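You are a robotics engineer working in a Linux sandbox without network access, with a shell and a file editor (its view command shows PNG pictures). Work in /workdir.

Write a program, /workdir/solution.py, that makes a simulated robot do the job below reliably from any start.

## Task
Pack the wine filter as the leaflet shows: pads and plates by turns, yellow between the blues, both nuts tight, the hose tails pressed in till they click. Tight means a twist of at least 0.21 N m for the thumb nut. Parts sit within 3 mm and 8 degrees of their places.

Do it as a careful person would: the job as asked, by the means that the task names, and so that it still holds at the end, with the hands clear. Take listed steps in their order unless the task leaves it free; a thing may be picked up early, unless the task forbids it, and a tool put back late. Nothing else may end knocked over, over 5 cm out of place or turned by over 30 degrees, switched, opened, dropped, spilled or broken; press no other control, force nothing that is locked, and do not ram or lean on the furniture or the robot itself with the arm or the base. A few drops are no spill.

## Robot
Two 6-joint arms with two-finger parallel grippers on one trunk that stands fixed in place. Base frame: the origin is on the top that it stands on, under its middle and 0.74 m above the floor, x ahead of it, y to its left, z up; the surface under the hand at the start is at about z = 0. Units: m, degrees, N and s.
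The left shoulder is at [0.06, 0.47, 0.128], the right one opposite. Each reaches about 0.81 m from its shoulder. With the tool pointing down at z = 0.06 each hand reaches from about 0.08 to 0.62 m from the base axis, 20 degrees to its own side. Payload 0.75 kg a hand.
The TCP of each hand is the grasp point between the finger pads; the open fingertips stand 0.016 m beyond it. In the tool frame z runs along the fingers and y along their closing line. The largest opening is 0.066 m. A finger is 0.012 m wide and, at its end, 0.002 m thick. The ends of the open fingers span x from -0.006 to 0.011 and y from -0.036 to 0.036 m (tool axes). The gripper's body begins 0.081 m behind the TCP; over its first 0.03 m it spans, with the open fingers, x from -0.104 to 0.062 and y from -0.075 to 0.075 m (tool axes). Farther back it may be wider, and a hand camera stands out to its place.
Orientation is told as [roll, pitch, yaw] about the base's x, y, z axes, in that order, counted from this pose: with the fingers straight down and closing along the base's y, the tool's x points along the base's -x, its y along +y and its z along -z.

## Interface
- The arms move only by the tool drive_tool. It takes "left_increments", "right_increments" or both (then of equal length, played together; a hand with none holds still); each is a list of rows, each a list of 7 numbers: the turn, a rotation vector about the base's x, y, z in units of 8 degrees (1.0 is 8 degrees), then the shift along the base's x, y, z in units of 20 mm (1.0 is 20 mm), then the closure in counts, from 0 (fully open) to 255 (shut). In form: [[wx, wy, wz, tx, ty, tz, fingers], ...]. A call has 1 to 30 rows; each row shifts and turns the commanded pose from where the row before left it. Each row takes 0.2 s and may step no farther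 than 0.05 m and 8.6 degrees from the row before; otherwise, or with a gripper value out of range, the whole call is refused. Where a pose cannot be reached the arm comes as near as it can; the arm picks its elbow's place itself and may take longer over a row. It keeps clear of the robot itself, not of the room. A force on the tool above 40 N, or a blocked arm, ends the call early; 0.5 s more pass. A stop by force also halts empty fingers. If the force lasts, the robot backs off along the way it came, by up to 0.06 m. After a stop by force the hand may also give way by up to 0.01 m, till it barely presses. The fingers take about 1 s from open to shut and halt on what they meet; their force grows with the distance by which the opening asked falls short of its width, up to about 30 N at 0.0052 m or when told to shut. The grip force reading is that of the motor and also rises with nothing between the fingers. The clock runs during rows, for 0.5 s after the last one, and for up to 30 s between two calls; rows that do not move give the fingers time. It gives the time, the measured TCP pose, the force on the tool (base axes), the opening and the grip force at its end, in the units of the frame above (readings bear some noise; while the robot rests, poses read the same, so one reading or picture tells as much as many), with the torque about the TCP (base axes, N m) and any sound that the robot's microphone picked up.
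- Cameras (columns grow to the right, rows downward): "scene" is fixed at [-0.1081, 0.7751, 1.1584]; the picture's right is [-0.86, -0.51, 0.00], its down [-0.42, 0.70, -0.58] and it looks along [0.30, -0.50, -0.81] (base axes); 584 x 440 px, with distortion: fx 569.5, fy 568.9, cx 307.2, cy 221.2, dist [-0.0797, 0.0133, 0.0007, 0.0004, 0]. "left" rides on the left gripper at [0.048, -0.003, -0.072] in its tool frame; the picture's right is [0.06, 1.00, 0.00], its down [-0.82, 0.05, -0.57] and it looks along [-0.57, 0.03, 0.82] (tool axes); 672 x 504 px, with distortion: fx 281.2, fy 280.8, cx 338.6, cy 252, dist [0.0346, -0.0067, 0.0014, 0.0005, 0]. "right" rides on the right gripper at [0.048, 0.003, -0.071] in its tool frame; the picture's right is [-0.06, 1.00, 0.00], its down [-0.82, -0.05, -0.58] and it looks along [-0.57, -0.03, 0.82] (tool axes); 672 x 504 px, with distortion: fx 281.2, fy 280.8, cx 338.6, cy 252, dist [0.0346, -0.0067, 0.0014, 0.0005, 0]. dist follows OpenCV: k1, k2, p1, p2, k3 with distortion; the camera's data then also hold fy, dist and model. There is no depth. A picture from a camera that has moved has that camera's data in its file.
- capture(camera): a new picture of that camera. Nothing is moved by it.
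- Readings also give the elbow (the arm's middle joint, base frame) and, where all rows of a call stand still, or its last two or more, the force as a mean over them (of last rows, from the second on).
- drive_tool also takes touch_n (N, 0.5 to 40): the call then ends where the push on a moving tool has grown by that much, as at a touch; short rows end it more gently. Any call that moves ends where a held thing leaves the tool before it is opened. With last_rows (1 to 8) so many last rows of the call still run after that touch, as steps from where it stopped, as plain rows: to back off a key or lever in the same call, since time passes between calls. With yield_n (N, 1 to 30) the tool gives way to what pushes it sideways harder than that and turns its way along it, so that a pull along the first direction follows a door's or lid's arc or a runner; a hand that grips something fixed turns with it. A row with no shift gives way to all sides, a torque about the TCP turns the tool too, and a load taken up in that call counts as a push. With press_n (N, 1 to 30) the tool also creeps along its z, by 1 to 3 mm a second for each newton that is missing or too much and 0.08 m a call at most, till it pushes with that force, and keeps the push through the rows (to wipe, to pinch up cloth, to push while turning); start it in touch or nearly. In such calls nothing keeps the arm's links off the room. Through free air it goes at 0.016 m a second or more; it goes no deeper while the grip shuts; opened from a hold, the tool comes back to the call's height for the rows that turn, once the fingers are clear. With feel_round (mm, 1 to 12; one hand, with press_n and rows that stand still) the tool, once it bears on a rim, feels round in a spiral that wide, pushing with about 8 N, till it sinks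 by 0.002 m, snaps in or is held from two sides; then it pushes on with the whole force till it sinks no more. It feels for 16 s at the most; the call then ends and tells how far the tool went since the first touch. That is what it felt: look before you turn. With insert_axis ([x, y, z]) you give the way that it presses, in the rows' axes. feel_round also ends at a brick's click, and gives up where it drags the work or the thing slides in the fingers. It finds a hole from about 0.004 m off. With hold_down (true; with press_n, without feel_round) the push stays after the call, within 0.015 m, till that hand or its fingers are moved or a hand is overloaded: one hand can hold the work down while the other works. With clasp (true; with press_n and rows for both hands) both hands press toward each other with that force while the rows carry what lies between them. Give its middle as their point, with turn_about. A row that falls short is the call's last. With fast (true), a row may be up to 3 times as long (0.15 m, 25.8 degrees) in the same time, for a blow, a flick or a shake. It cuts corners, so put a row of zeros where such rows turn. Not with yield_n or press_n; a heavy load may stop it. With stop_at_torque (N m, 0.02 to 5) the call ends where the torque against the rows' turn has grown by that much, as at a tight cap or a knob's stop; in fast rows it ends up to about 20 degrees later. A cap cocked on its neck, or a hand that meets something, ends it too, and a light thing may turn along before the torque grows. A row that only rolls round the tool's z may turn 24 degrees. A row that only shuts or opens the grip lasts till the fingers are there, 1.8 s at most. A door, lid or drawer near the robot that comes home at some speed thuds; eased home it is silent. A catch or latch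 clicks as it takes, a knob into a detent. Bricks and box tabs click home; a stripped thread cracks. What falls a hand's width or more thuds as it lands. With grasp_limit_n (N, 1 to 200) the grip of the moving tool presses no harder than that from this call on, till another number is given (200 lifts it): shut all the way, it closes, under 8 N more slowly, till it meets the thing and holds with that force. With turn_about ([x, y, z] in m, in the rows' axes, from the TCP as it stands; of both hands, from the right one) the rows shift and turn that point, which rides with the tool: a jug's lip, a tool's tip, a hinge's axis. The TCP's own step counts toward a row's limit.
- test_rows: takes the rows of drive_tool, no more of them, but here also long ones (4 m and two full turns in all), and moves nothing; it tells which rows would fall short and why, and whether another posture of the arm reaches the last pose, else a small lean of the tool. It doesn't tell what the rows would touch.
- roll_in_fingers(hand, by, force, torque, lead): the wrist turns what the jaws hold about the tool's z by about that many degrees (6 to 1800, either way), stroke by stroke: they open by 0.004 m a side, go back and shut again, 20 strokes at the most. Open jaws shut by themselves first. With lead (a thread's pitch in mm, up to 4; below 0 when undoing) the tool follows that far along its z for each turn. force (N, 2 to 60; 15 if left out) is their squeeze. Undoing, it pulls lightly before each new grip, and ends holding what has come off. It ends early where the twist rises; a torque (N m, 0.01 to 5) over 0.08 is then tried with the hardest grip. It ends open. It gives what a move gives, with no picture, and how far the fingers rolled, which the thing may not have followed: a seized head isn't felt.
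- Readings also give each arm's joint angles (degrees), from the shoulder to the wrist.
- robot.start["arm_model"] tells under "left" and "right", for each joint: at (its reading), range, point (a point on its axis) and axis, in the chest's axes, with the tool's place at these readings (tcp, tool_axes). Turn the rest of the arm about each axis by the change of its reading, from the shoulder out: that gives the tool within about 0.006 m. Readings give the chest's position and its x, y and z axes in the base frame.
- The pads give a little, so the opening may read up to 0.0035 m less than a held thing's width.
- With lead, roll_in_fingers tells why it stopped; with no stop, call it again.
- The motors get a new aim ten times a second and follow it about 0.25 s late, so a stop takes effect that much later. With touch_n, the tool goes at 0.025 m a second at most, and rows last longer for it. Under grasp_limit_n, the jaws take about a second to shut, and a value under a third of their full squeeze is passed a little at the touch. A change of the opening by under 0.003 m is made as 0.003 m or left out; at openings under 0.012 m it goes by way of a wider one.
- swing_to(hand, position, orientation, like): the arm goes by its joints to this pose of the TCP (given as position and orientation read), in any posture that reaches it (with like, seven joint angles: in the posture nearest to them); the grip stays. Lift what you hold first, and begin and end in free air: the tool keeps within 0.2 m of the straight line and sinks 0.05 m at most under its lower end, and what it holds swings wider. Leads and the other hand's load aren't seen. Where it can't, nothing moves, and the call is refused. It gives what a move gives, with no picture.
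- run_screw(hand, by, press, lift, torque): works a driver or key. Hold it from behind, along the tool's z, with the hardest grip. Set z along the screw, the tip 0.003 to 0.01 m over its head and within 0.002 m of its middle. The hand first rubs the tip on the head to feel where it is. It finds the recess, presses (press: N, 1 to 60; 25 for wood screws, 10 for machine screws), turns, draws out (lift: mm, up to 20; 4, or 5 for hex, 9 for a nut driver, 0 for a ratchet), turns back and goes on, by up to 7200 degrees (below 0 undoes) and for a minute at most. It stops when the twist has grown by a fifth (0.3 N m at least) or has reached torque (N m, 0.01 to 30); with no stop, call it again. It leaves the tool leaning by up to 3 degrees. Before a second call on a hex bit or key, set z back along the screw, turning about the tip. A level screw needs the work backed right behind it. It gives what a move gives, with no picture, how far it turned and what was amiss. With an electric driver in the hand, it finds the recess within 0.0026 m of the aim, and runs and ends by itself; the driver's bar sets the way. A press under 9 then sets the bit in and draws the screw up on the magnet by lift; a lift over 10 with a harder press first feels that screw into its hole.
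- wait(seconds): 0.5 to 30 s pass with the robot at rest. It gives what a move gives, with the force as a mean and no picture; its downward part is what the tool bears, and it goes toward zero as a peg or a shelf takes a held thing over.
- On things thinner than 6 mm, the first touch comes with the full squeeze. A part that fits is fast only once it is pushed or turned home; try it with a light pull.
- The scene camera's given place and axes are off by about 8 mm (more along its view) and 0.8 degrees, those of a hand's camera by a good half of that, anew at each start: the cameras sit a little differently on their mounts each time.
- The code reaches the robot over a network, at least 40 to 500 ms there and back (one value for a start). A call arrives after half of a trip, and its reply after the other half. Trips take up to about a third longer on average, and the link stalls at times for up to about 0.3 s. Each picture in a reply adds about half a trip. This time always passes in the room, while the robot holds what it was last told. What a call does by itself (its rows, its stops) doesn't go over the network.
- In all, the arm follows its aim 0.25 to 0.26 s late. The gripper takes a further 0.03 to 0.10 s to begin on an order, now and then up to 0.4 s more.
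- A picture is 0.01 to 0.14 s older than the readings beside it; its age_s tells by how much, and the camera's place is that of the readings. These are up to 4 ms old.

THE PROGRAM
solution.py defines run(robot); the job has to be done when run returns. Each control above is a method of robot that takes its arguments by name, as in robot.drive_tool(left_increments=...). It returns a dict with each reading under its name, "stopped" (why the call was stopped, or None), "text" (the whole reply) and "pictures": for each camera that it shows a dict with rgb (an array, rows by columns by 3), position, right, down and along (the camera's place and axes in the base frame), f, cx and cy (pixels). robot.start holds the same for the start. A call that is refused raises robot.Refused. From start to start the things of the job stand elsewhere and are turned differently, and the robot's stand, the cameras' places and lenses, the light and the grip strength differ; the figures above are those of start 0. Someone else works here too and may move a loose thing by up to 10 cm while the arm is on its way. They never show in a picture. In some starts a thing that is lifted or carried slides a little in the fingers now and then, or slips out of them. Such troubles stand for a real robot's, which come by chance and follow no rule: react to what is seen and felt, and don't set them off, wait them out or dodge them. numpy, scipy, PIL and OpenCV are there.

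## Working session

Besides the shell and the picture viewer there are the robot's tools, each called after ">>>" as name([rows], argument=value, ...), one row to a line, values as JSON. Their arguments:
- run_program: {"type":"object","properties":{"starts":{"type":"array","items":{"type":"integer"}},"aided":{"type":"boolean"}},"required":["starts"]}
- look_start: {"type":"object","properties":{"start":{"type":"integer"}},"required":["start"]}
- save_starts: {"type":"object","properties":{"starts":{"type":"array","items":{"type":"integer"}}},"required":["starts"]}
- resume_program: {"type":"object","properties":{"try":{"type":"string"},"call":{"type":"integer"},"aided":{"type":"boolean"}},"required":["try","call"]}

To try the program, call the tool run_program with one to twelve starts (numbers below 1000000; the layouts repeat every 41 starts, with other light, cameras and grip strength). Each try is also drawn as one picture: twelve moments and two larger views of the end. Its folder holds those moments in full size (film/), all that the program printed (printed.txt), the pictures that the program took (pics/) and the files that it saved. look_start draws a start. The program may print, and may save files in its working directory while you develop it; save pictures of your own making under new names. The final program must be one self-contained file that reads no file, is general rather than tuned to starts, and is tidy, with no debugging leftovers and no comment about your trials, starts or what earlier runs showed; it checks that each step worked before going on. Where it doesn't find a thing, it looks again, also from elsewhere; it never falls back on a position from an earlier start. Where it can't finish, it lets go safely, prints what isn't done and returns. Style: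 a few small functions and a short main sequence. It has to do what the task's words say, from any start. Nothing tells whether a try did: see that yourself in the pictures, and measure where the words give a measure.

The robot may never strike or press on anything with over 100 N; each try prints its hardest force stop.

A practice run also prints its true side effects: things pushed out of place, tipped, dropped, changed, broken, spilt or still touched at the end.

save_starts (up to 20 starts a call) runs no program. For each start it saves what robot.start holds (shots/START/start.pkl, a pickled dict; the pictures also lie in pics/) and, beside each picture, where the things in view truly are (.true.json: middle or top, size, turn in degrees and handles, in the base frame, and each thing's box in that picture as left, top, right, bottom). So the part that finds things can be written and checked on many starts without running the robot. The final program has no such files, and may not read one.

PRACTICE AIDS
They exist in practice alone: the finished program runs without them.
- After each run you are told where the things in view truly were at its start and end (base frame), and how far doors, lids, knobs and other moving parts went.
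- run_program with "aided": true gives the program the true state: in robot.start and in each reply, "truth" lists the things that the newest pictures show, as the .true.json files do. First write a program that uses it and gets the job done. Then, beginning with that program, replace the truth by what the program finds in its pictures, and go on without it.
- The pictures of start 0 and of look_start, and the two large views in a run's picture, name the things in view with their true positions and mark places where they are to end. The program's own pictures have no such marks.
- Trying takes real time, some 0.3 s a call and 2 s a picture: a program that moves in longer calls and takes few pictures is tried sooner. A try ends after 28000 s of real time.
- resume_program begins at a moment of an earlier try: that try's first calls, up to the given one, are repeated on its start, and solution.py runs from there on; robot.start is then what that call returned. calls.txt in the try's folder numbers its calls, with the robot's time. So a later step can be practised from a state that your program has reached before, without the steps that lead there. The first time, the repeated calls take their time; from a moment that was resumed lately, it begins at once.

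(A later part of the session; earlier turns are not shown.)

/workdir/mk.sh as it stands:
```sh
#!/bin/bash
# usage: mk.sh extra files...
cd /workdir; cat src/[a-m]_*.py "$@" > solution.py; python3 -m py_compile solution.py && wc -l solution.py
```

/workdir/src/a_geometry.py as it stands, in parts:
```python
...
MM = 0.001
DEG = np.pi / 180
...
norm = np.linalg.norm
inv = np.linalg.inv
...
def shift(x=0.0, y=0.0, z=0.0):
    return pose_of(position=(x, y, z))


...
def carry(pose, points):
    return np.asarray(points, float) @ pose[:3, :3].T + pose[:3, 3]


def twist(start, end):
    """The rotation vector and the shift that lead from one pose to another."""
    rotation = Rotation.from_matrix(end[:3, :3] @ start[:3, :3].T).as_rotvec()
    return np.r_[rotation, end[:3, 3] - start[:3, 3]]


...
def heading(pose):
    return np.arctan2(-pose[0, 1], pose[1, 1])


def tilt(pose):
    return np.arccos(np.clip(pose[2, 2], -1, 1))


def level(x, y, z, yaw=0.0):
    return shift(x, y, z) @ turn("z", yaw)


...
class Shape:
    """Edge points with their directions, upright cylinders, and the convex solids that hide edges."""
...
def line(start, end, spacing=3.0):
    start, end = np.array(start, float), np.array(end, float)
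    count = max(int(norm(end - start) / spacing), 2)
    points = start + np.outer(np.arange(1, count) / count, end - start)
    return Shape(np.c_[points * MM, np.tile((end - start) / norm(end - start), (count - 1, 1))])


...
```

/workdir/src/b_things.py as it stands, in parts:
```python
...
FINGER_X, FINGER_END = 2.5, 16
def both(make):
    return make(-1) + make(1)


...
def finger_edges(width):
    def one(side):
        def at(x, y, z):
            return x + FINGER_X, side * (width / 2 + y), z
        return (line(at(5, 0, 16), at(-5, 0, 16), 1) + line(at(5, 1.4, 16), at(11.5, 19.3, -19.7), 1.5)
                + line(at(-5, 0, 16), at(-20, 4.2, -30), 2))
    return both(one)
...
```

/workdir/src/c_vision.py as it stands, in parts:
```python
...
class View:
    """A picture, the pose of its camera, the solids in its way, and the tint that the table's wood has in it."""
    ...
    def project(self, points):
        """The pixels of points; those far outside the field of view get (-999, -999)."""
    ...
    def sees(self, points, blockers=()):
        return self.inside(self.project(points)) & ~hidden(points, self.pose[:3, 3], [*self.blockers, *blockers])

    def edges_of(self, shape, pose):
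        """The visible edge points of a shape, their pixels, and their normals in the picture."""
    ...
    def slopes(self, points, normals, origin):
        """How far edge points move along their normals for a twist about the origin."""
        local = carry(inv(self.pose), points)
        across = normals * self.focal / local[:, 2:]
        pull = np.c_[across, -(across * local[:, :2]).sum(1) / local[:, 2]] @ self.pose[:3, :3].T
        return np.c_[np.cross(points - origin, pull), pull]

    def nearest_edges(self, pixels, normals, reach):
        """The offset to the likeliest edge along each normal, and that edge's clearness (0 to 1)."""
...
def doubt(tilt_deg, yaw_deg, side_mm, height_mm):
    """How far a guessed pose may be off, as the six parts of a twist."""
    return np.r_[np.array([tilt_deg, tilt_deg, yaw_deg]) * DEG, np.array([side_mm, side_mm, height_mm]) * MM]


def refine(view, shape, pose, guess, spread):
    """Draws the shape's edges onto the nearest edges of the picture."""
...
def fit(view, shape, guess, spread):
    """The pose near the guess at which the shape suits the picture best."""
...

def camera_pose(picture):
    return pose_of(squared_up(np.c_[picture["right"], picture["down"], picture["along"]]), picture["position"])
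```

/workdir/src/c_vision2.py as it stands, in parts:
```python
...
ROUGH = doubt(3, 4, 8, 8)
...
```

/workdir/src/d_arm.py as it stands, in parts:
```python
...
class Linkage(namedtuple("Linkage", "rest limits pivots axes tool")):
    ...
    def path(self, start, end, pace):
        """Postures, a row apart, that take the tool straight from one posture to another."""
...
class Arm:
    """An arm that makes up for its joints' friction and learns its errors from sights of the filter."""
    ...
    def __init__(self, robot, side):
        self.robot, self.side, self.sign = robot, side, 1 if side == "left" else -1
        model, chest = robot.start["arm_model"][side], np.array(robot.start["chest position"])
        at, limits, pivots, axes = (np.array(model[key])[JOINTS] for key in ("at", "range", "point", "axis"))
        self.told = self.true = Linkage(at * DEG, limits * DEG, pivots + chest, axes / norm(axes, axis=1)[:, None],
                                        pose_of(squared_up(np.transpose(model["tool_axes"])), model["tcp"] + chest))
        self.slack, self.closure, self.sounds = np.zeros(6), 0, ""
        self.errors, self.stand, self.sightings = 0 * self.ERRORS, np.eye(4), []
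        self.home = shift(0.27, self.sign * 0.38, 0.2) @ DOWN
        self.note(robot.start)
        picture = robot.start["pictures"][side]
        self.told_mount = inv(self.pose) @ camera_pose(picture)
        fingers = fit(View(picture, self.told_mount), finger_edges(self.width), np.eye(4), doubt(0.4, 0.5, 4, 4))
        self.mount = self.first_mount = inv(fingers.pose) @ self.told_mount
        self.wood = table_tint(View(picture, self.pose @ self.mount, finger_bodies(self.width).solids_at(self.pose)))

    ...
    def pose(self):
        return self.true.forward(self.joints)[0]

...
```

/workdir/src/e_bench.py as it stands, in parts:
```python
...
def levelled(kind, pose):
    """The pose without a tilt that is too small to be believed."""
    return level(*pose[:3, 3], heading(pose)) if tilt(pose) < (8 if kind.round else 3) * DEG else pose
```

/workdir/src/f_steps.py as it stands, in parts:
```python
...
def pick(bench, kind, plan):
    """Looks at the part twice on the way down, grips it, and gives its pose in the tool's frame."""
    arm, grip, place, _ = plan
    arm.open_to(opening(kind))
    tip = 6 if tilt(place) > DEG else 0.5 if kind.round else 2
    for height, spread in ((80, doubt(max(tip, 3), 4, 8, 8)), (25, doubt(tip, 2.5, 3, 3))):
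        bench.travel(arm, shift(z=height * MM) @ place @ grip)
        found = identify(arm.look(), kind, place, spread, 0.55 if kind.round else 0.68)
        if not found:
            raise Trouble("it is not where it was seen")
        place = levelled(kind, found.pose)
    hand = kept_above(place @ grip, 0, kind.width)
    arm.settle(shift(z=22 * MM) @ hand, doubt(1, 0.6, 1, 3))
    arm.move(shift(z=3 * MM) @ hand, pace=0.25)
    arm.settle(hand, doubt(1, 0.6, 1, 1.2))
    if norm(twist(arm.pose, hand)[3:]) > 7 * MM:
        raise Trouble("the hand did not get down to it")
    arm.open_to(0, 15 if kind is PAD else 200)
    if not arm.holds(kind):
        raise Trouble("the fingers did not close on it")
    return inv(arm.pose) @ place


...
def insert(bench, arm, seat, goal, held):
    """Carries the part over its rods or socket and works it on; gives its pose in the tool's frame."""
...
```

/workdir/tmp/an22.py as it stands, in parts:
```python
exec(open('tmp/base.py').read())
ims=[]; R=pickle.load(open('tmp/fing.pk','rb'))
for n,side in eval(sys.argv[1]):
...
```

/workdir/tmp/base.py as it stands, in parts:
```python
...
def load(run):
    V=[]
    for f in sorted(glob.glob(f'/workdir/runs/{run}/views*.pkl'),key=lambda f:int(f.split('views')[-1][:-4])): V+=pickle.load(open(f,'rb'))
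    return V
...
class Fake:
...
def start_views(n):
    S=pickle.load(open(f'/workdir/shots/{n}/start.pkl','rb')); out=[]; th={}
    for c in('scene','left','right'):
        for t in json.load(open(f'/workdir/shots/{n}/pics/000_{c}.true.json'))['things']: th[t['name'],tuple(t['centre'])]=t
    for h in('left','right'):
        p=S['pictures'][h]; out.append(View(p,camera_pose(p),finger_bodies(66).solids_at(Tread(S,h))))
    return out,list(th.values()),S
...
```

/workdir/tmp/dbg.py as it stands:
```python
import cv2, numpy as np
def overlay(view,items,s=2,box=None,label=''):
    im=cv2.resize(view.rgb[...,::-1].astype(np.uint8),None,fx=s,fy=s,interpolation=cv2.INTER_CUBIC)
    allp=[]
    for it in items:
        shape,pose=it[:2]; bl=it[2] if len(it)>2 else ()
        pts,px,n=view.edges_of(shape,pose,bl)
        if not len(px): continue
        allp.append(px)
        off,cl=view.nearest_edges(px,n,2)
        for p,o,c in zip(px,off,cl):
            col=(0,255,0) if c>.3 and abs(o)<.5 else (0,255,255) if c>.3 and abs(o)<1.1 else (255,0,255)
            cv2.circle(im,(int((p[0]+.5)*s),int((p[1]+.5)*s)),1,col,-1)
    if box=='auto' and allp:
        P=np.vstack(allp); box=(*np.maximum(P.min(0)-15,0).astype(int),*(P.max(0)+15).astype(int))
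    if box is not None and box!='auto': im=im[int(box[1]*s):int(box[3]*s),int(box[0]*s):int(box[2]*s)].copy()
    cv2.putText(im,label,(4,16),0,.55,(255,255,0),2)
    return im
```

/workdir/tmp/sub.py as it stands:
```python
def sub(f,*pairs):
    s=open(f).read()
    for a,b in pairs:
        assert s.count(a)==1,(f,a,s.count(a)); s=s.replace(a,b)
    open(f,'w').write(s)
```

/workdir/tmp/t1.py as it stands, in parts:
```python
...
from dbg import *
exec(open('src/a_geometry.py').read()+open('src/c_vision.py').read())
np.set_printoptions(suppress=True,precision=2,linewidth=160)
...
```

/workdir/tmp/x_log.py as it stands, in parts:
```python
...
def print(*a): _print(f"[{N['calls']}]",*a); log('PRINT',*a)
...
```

View /workdir/tmp/o.png

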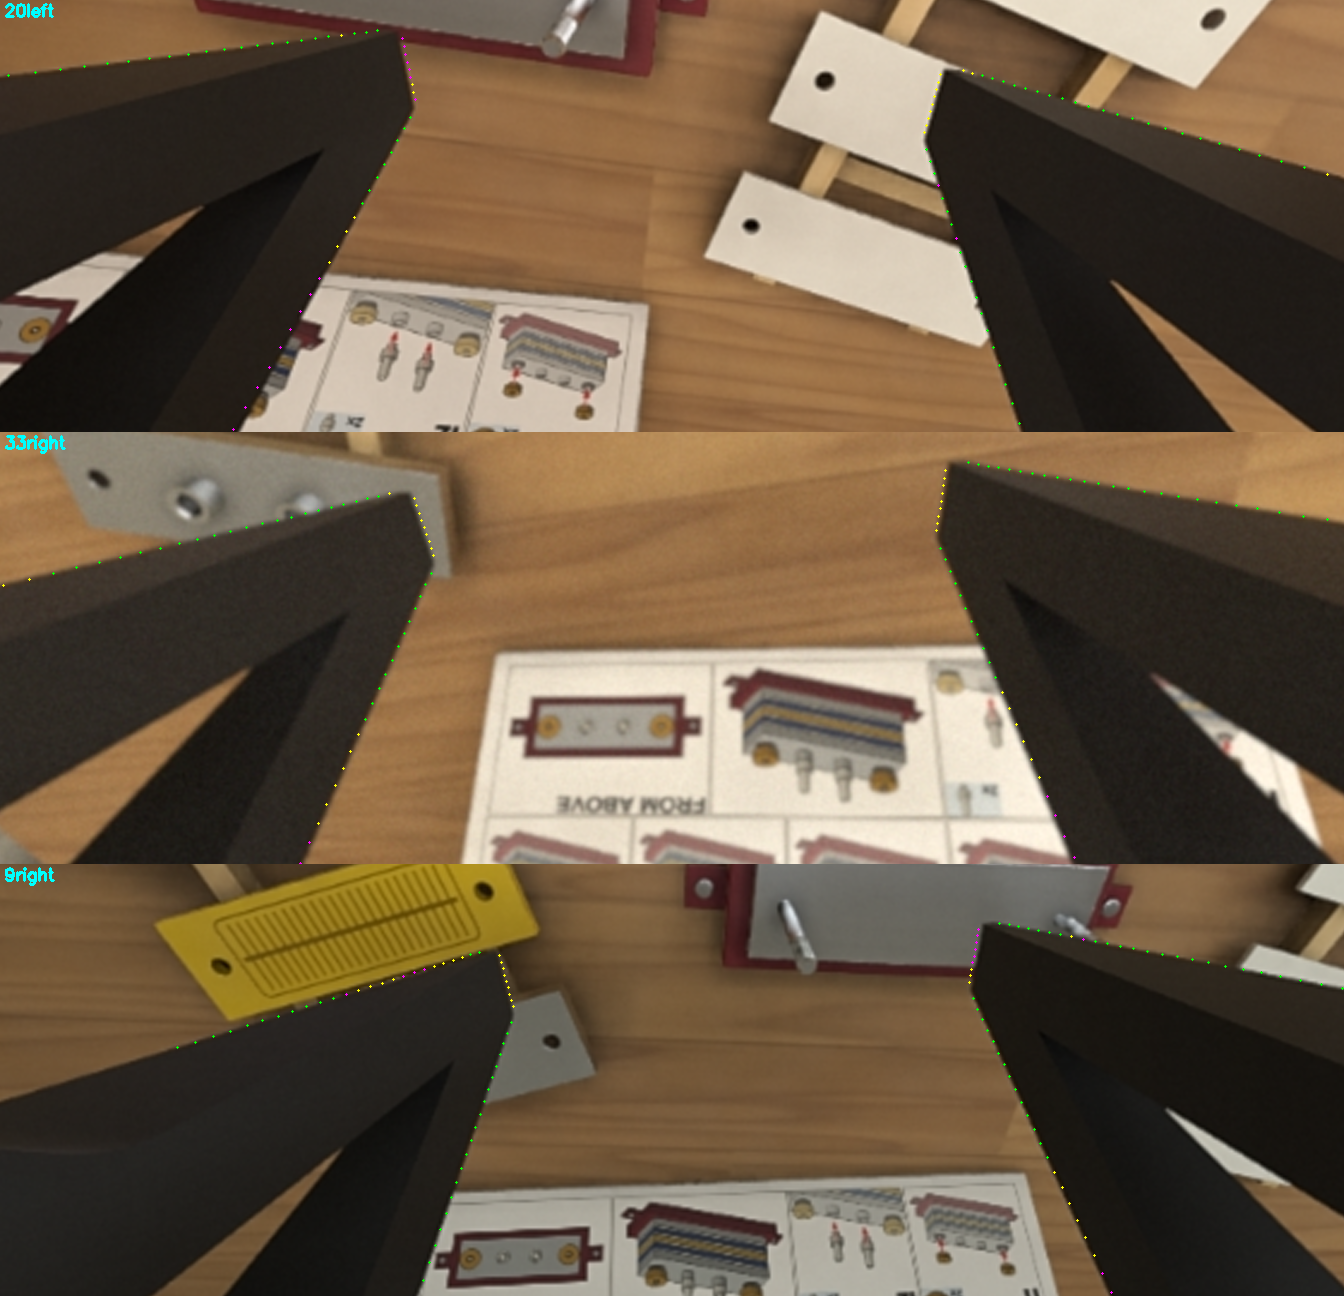

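```bash
cd /workdir && export OMP_NUM_THREADS=1; cat > tmp/an23.py <<'E'
exec(open('tmp/base.py').read())
R=pickle.load(open('tmp/fing.pk','rb'))
vs=[];poses=[];ws=[]
for (n,side),(cam,p,w) in R.items():
    S=pickle.load(open(f'shots/{n}/start.pkl','rb')); vs.append(View(S['pictures'][side],cam)); poses.append(p); ws.append(w)
def ln(a,b,n):
    a,b=np.array(a,float),np.array(b,float); P=a+np.outer(np.arange(1,n)/n,b-a); return Shape(np.c_[P*MM,np.tile((b-a)/norm(b-a),(n-1,1))])
def make(w,y0,x1,y1,y3,x2,y2,x0,x3):
    def one(side):
        at=lambda x,y,z:(x+FINGER_X,side*(w/2+y),z)
        return ln(at(5,0,16),at(-5,0,16),10)+ln(at(x0,y0,16),at(x1,y1,-19.7),26)+ln(at(x3,y3,16),at(x2,y2,-30),24)
    return both(one)
p=dict(y0=1.4,x1=11.5,y1=19.3,y3=0,x2=-20,y2=4.2,x0=5,x3=-5); names=sys.argv[1].split(',')
sp=doubt(0.35,0.35,8,8)
for it in range(8):
    H=np.eye(len(names))/3**2; g=np.zeros(len(names)); sup=[]; T_=[]
    for i,v in enumerate(vs):
        S=make(66,**p); Sd=[make(66,**{**p,n:p[n]+1e-3}) for n in names]
        f=refine(v,S,poses[i],np.eye(4),sp); poses[i]=T=f.pose; sup.append(f.support); T_.append(twist(np.eye(4),T))
        seen=v.sees(carry(T,S.points))
        P,px,n=v.edges_of(S,T); off,cl=v.nearest_edges(px,n,3); A=v.slopes(P,n,T[:3,3])
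        B=np.array([((v.project(carry(T,s.points))[seen]-px)*n).sum(1)/1e-3 for s in Sd]).T
        w=cl/(1+(off/1.5)**2)**2
        Hi=inv((A.T*w)@A+np.diag(sp**-2.)); C=(B.T*w)@A
        H+=(B.T*w)@B-C@Hi@C.T; g+=(B.T*w)@off-C@Hi@((A.T*w)@off-T_[-1]/sp**2)
    d=np.linalg.solve(H,g)
    for n,x in zip(names,d): p[n]+=x
    T_=np.array(T_)/np.repeat([DEG,MM],3)
    print(round(np.mean(sup),3),round(min(sup),2),{n:round(float(p[n]),2) for n in names},T_.mean(0),T_.std(0))
print('sd',np.sqrt(np.diag(inv(H))))
E
python3 tmp/an23.py y0,x1,y1,x2,y2; python3 tmp/an23.py y0,x1,y1,x2,y2,y3,x0,x3 | tail -2
```

```text
0.865 0.73 {'y0': 1.68, 'x1': 12.12, 'y1': 17.24, 'x2': -20.52, 'y2': 4.08} [ 0.    0.14 -0.    0.49  0.81  0.19] [0.14 0.16 0.22 4.1  2.99 4.81]
0.967 0.8 {'y0': 1.67, 'x1': 12.19, 'y1': 16.96, 'x2': -20.83, 'y2': 4.19} [-0.    0.03 -0.    0.59  0.81 -0.25] [0.21 0.17 0.25 4.07 2.94 4.82]
0.97 0.84 {'y0': 1.67, 'x1': 12.2, 'y1': 16.95, 'x2': -20.86, 'y2': 4.21} [-0.    0.   -0.    0.61  0.81 -0.3 ] [0.21 0.17 0.25 4.07 2.95 4.83]
0.97 0.84 {'y0': 1.67, 'x1': 12.2, 'y1': 16.94, 'x2': -20.86, 'y2': 4.21} [-0.    0.   -0.    0.62  0.81 -0.3 ] [0.21 0.17 0.25 4.07 2.95 4.83]
0.97 0.84 {'y0': 1.67, 'x1': 12.2, 'y1': 16.94, 'x2': -20.86, 'y2': 4.21} [-0.    0.   -0.    0.62  0.81 -0.3 ] [0.21 0.17 0.25 4.07 2.95 4.83]
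0.97 0.84 {'y0': 1.67, 'x1': 12.2, 'y1': 16.94, 'x2': -20.86, 'y2': 4.21} [-0.    0.   -0.    0.62  0.81 -0.3 ] [0.21 0.17 0.25 4.07 2.95 4.83]
0.97 0.84 {'y0': 1.67, 'x1': 12.2, 'y1': 16.94, 'x2': -20.86, 'y2': 4.21} [-0.    0.   -0.    0.62  0.81 -0.3 ] [0.21 0.17 0.25 4.07 2.95 4.83]
0.97 0.84 {'y0': 1.67, 'x1': 12.2, 'y1': 16.94, 'x2': -20.86, 'y2': 4.21} [-0.    0.   -0.    0.62  0.81 -0.3 ] [0.21 0.17 0.25 4.07 2.95 4.83]
sd [0.09 0.14 0.45 0.39 0.2 ]
0.969 0.85 {'y0': 2.09, 'x1': 13.14, 'y1': 17.13, 'x2': -20.07, 'y2': 4.31, 'y3': -0.09, 'x0': 5.87, 'x3': -3.84} [-0.   -0.   -0.   -0.38  0.81 -0.32] [0.21 0.17 0.25 4.08 2.95 4.83]
sd [0.53 0.74 0.55 0.85 0.23 0.15 0.76 0.8 ]
```

```bash
cd /workdir && export OMP_NUM_THREADS=1; python3 - <<'E'
import sys; sys.path.insert(0,'tmp')
from sub import sub
sub('src/b_things.py',("line(at(5, 1.4, 16), at(11.5, 19.3, -19.7), 1.5)","line(at(5, 1.7, 16), at(12.2, 17, -19.7), 1.5)"),("at(-20, 4.2, -30), 2))","at(-20.9, 4.2, -30), 2))"))
sub('src/d_arm.py',("""        fingers = fit(View(picture, self.told_mount), finger_edges(self.width), np.eye(4), doubt(0.4, 0.5, 4, 4))
        self.mount = self.first_mount = inv(fingers.pose) @ self.told_mount
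""","""        self.mount = self.first_mount = true_mount(View(picture, self.told_mount), self.width)
"""))
sub('src/c_vision.py',("""def camera_pose(picture):""","""def true_mount(view, width):
    \"\"\"The pose of a hand's camera in the tool's frame, from where the fingers show in its picture.\"\"\"
    fits = [fit(view, finger_edges(width), shift(*depth * MM * view.pose[:3, 2]), doubt(0.35, 0.35, 6, 6))
            for depth in range(-20, 21, 4)]
    return inv(max(fits, key=lambda found: found.count).pose) @ view.pose


def camera_pose(picture):"""))
E
cat > tmp/an21.py <<'E'
exec(open('tmp/base.py').read())
rng=np.random.default_rng(0); worst=[]
for n in sorted(map(int,os.listdir('shots'))):
    S=pickle.load(open(f'shots/{n}/start.pkl','rb'))
    for side in('left','right'):
        a=Arm(Fake(S),side); v=View(S['pictures'][side], a.mount)
        s=refine(v,finger_edges(a.width),np.eye(4),np.eye(4),doubt(.1,.1,.3,.3)).support
        e=[]
        for k in range(3):
            d=rng.normal(size=3)*(5,5,11)
            v=View(S['pictures'][side], a.mount@shift(*d*MM)); m=true_mount(v,a.width)
            e.append(norm((m@inv(a.mount))[:3,3])/MM)
            if e[-1]>0.7: print('  bad',n,side,d,e[-1])
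        worst.append((round(s,2),n,side))
print(sorted(worst)[:8])
E
python3 tmp/an21.py
```

```text
  bad 16 right [-18.86   1.3   -0.28] 5.486791552942534
  bad 22 right [  5.5   -1.61 -32.64] 3.773241004735419
  bad 26 right [ -1.26 -19.5    5.1 ] 11.751415036305989
[(np.float64(0.9), 9, 'right'), (np.float64(0.93), 0, 'left'), (np.float64(0.93), 34, 'right'), (np.float64(0.93), 39, 'right'), (np.float64(0.94), 6, 'left'), (np.float64(0.94), 37, 'right'), (np.float64(0.95), 13, 'left'), (np.float64(0.95), 19, 'right')]
```

```bash
cd /workdir && grep -n -B12 -A3 "not where" runs/025_start14/log.txt | cut -c1-130 | head -60
```

```text
156- 286    567   wiggled [0.6 -1.0 0.2 | 2.0 1.7 9.4] [ 2.3  3.2 14.2]
157- 287    567   v72 in_hand washer (3.4 0.1 10.8 h-0 t167.7) d [-0.0 0.1 0.0 | -0.3 -0.0 0.5] s0.77 n47
158- 287    567   v72 in_hand washer (4.0 0.2 9.9 h-0 t166.3) d [-0.0 1.5 0.0 | 0.3 0.0 -0.4] s0.82 n51
159- 293    579   wiggled [-0.4 -0.1 0.1 | -0.8 -0.3 -3.0] [1.5 3.7 2.5]
160- 294    579   v73 in_hand washer (3.4 0.1 10.7 h-0 t167.6) d [-0.0 0.0 0.0 | 0.0 0.0 -0.0] s0.63 n38
161- 294    579   v73 in_hand washer (3.8 0.2 10.2 h-0 t166.7) d [-0.0 0.9 0.0 | 0.3 0.0 -0.6] s0.65 n39
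162- 297    582   v74 sighted washer (333.7 -49.8 82.8 h91 t0.0) d [0.0 -0.0 0.0 | -0.3 -0.5 0.8] s0.68 n56
163- 297    582 STEP 10 put_on thumb nut 72 real 468
164- 297    582   v14 search nut (286.5 173.5 9.4 h0 t3.5) d [-0.8 3.4 0.0 | 4.5 1.5 -1.6] s0.92 n85
165- 297    582   plan left lean -12 x -2 (286.5 173.5 9.4 h-0 t0.0) (331.4 94.6 97.4 h0 t0.0)
166- 301    592   v75 pick nut (284.1 170.9 6.8 h0 t4.5) d [-0.9 4.4 0.1 | -2.4 -2.7 -2.5] s0.72 n71
167- 303    594   v76 pick nut (285.8 171.1 5.6 h0 t0.0) d [-0.0 0.0 0.0 | 1.8 0.2 -1.2] s0.42 n41
168: 303    594 PRINT thumb nut: it is not where it was seen
169- 307    601   v77 search nut (284.5 172.5 7.9 h0 t0.5) d [0.3 0.4 0.0 | 0.5 0.5 -3.1] s0.77 n75
170- 309    605   v78 search nut (283.8 170.7 7.2 h0 t5.8) d [-2.8 4.8 0.1 | -0.7 -1.7 -0.8] s0.82 n81
171- 309    605   plan left lean -12 x -2 (283.8 170.7 7.2 h-0 t0.0) (331.4 94.6 97.4 h0 t0.0)
172- 312    608   v79 pick nut (284.4 170.6 6.4 h0 t4.6) d [-1.7 4.3 0.1 | 0.6 -0.1 -0.8] s0.71 n70
173- 314    610   v80 pick nut (285.6 170.8 6.0 h0 t0.1) d [-0.0 0.0 0.0 | 1.2 0.2 -0.4] s0.44 n43
174: 314    610 PRINT thumb nut: it is not where it was seen
175- 318    617   v81 search nut (284.3 172.2 9.4 h0 t0.2) d [-0.1 0.1 0.0 | 0.3 0.2 -1.6] s0.77 n74
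176- 320    621   v82 search nut (283.7 171.0 7.3 h0 t5.9) d [-1.9 5.4 0.0 | -0.6 -1.2 -2.2] s0.82 n80
177- 320    621   plan left lean -12 x -2 (283.7 171.0 7.3 h0 t0.0) (331.4 94.6 97.4 h0 t0.0)
178- 323    624   v83 pick nut (284.3 170.9 6.8 h0 t4.7) d [-0.7 4.7 -0.0 | 0.6 -0.1 -0.5] s0.71 n69
179- 325    626   v84 pick nut (285.7 171.0 6.1 h0 t0.1) d [0.0 0.1 -0.0 | 1.3 0.2 -0.7] s0.43 n43
180: 325    626 PRINT thumb nut: it is not where it was seen
181- 329    633   v85 search nut (283.1 172.0 5.3 h1 t10.7) d [-2.7 10.4 1.0 | -0.9 -0.0 -5.7] s0.80 n79
182- 331    638   v86 search nut (283.1 170.8 7.5 h1 t8.2) d [0.4 -2.5 0.1 | 0.0 -1.1 2.2] s0.85 n84
183- 331    638   plan left lean -48 x -8 (283.1 170.8 7.5 h17 t8.2) (331.4 94.6 97.4 h0 t0.0)
```

```bash
cd /workdir && export OMP_NUM_THREADS=1; python3 - <<'E'
import sys; sys.path.insert(0,'tmp')
from sub import sub
sub('src/f_steps.py',("""    tip = 6 if tilt(place) > DEG else 0.5 if kind.round else 2
    for height, spread in ((80, doubt(max(tip, 3), 4, 8, 8)), (25, doubt(tip, 2.5, 3, 3))):
""","""    spread = doubt(6, 4, 8, 8) if tilt(place) > DEG else ROUGH
    for height in (80, 25):
"""),("""        place = levelled(kind, found.pose)
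    hand = kept""","""        place, spread = levelled(kind, found.pose), doubt(np.clip(tilt(found.pose) / DEG, 1.5, 6), 2.5, 3, 3)
    hand = kept"""))
sub('src/e_bench.py',("""    return level(*pose[:3, 3], heading(pose)) if tilt(pose) < (8 if kind.round else 3) * DEG else pose
""","""    middle = shift(z=kind.thickness / 2 * MM)
    upright = level(*(pose @ middle)[:3, 3], heading(pose)) @ inv(middle)
    return upright if tilt(pose) < (8 if kind.round else 3) * DEG else pose
"""))
E
./mk.sh tmp/x_log.py; python3 -c "
for n in (4129,20532,82033,123034,500235,777028,41038,902039,61,69,60,55): print(n,n%41)"; df -h /workdir | tail -1
```

```text
1145 solution.py
4129 29
20532 32
82033 33
123034 34
500235 35
777028 37
41038 38
902039 39
61 20
69 28
60 19
55 14
/dev/vda        252G  4.8G   77G   6% /
```

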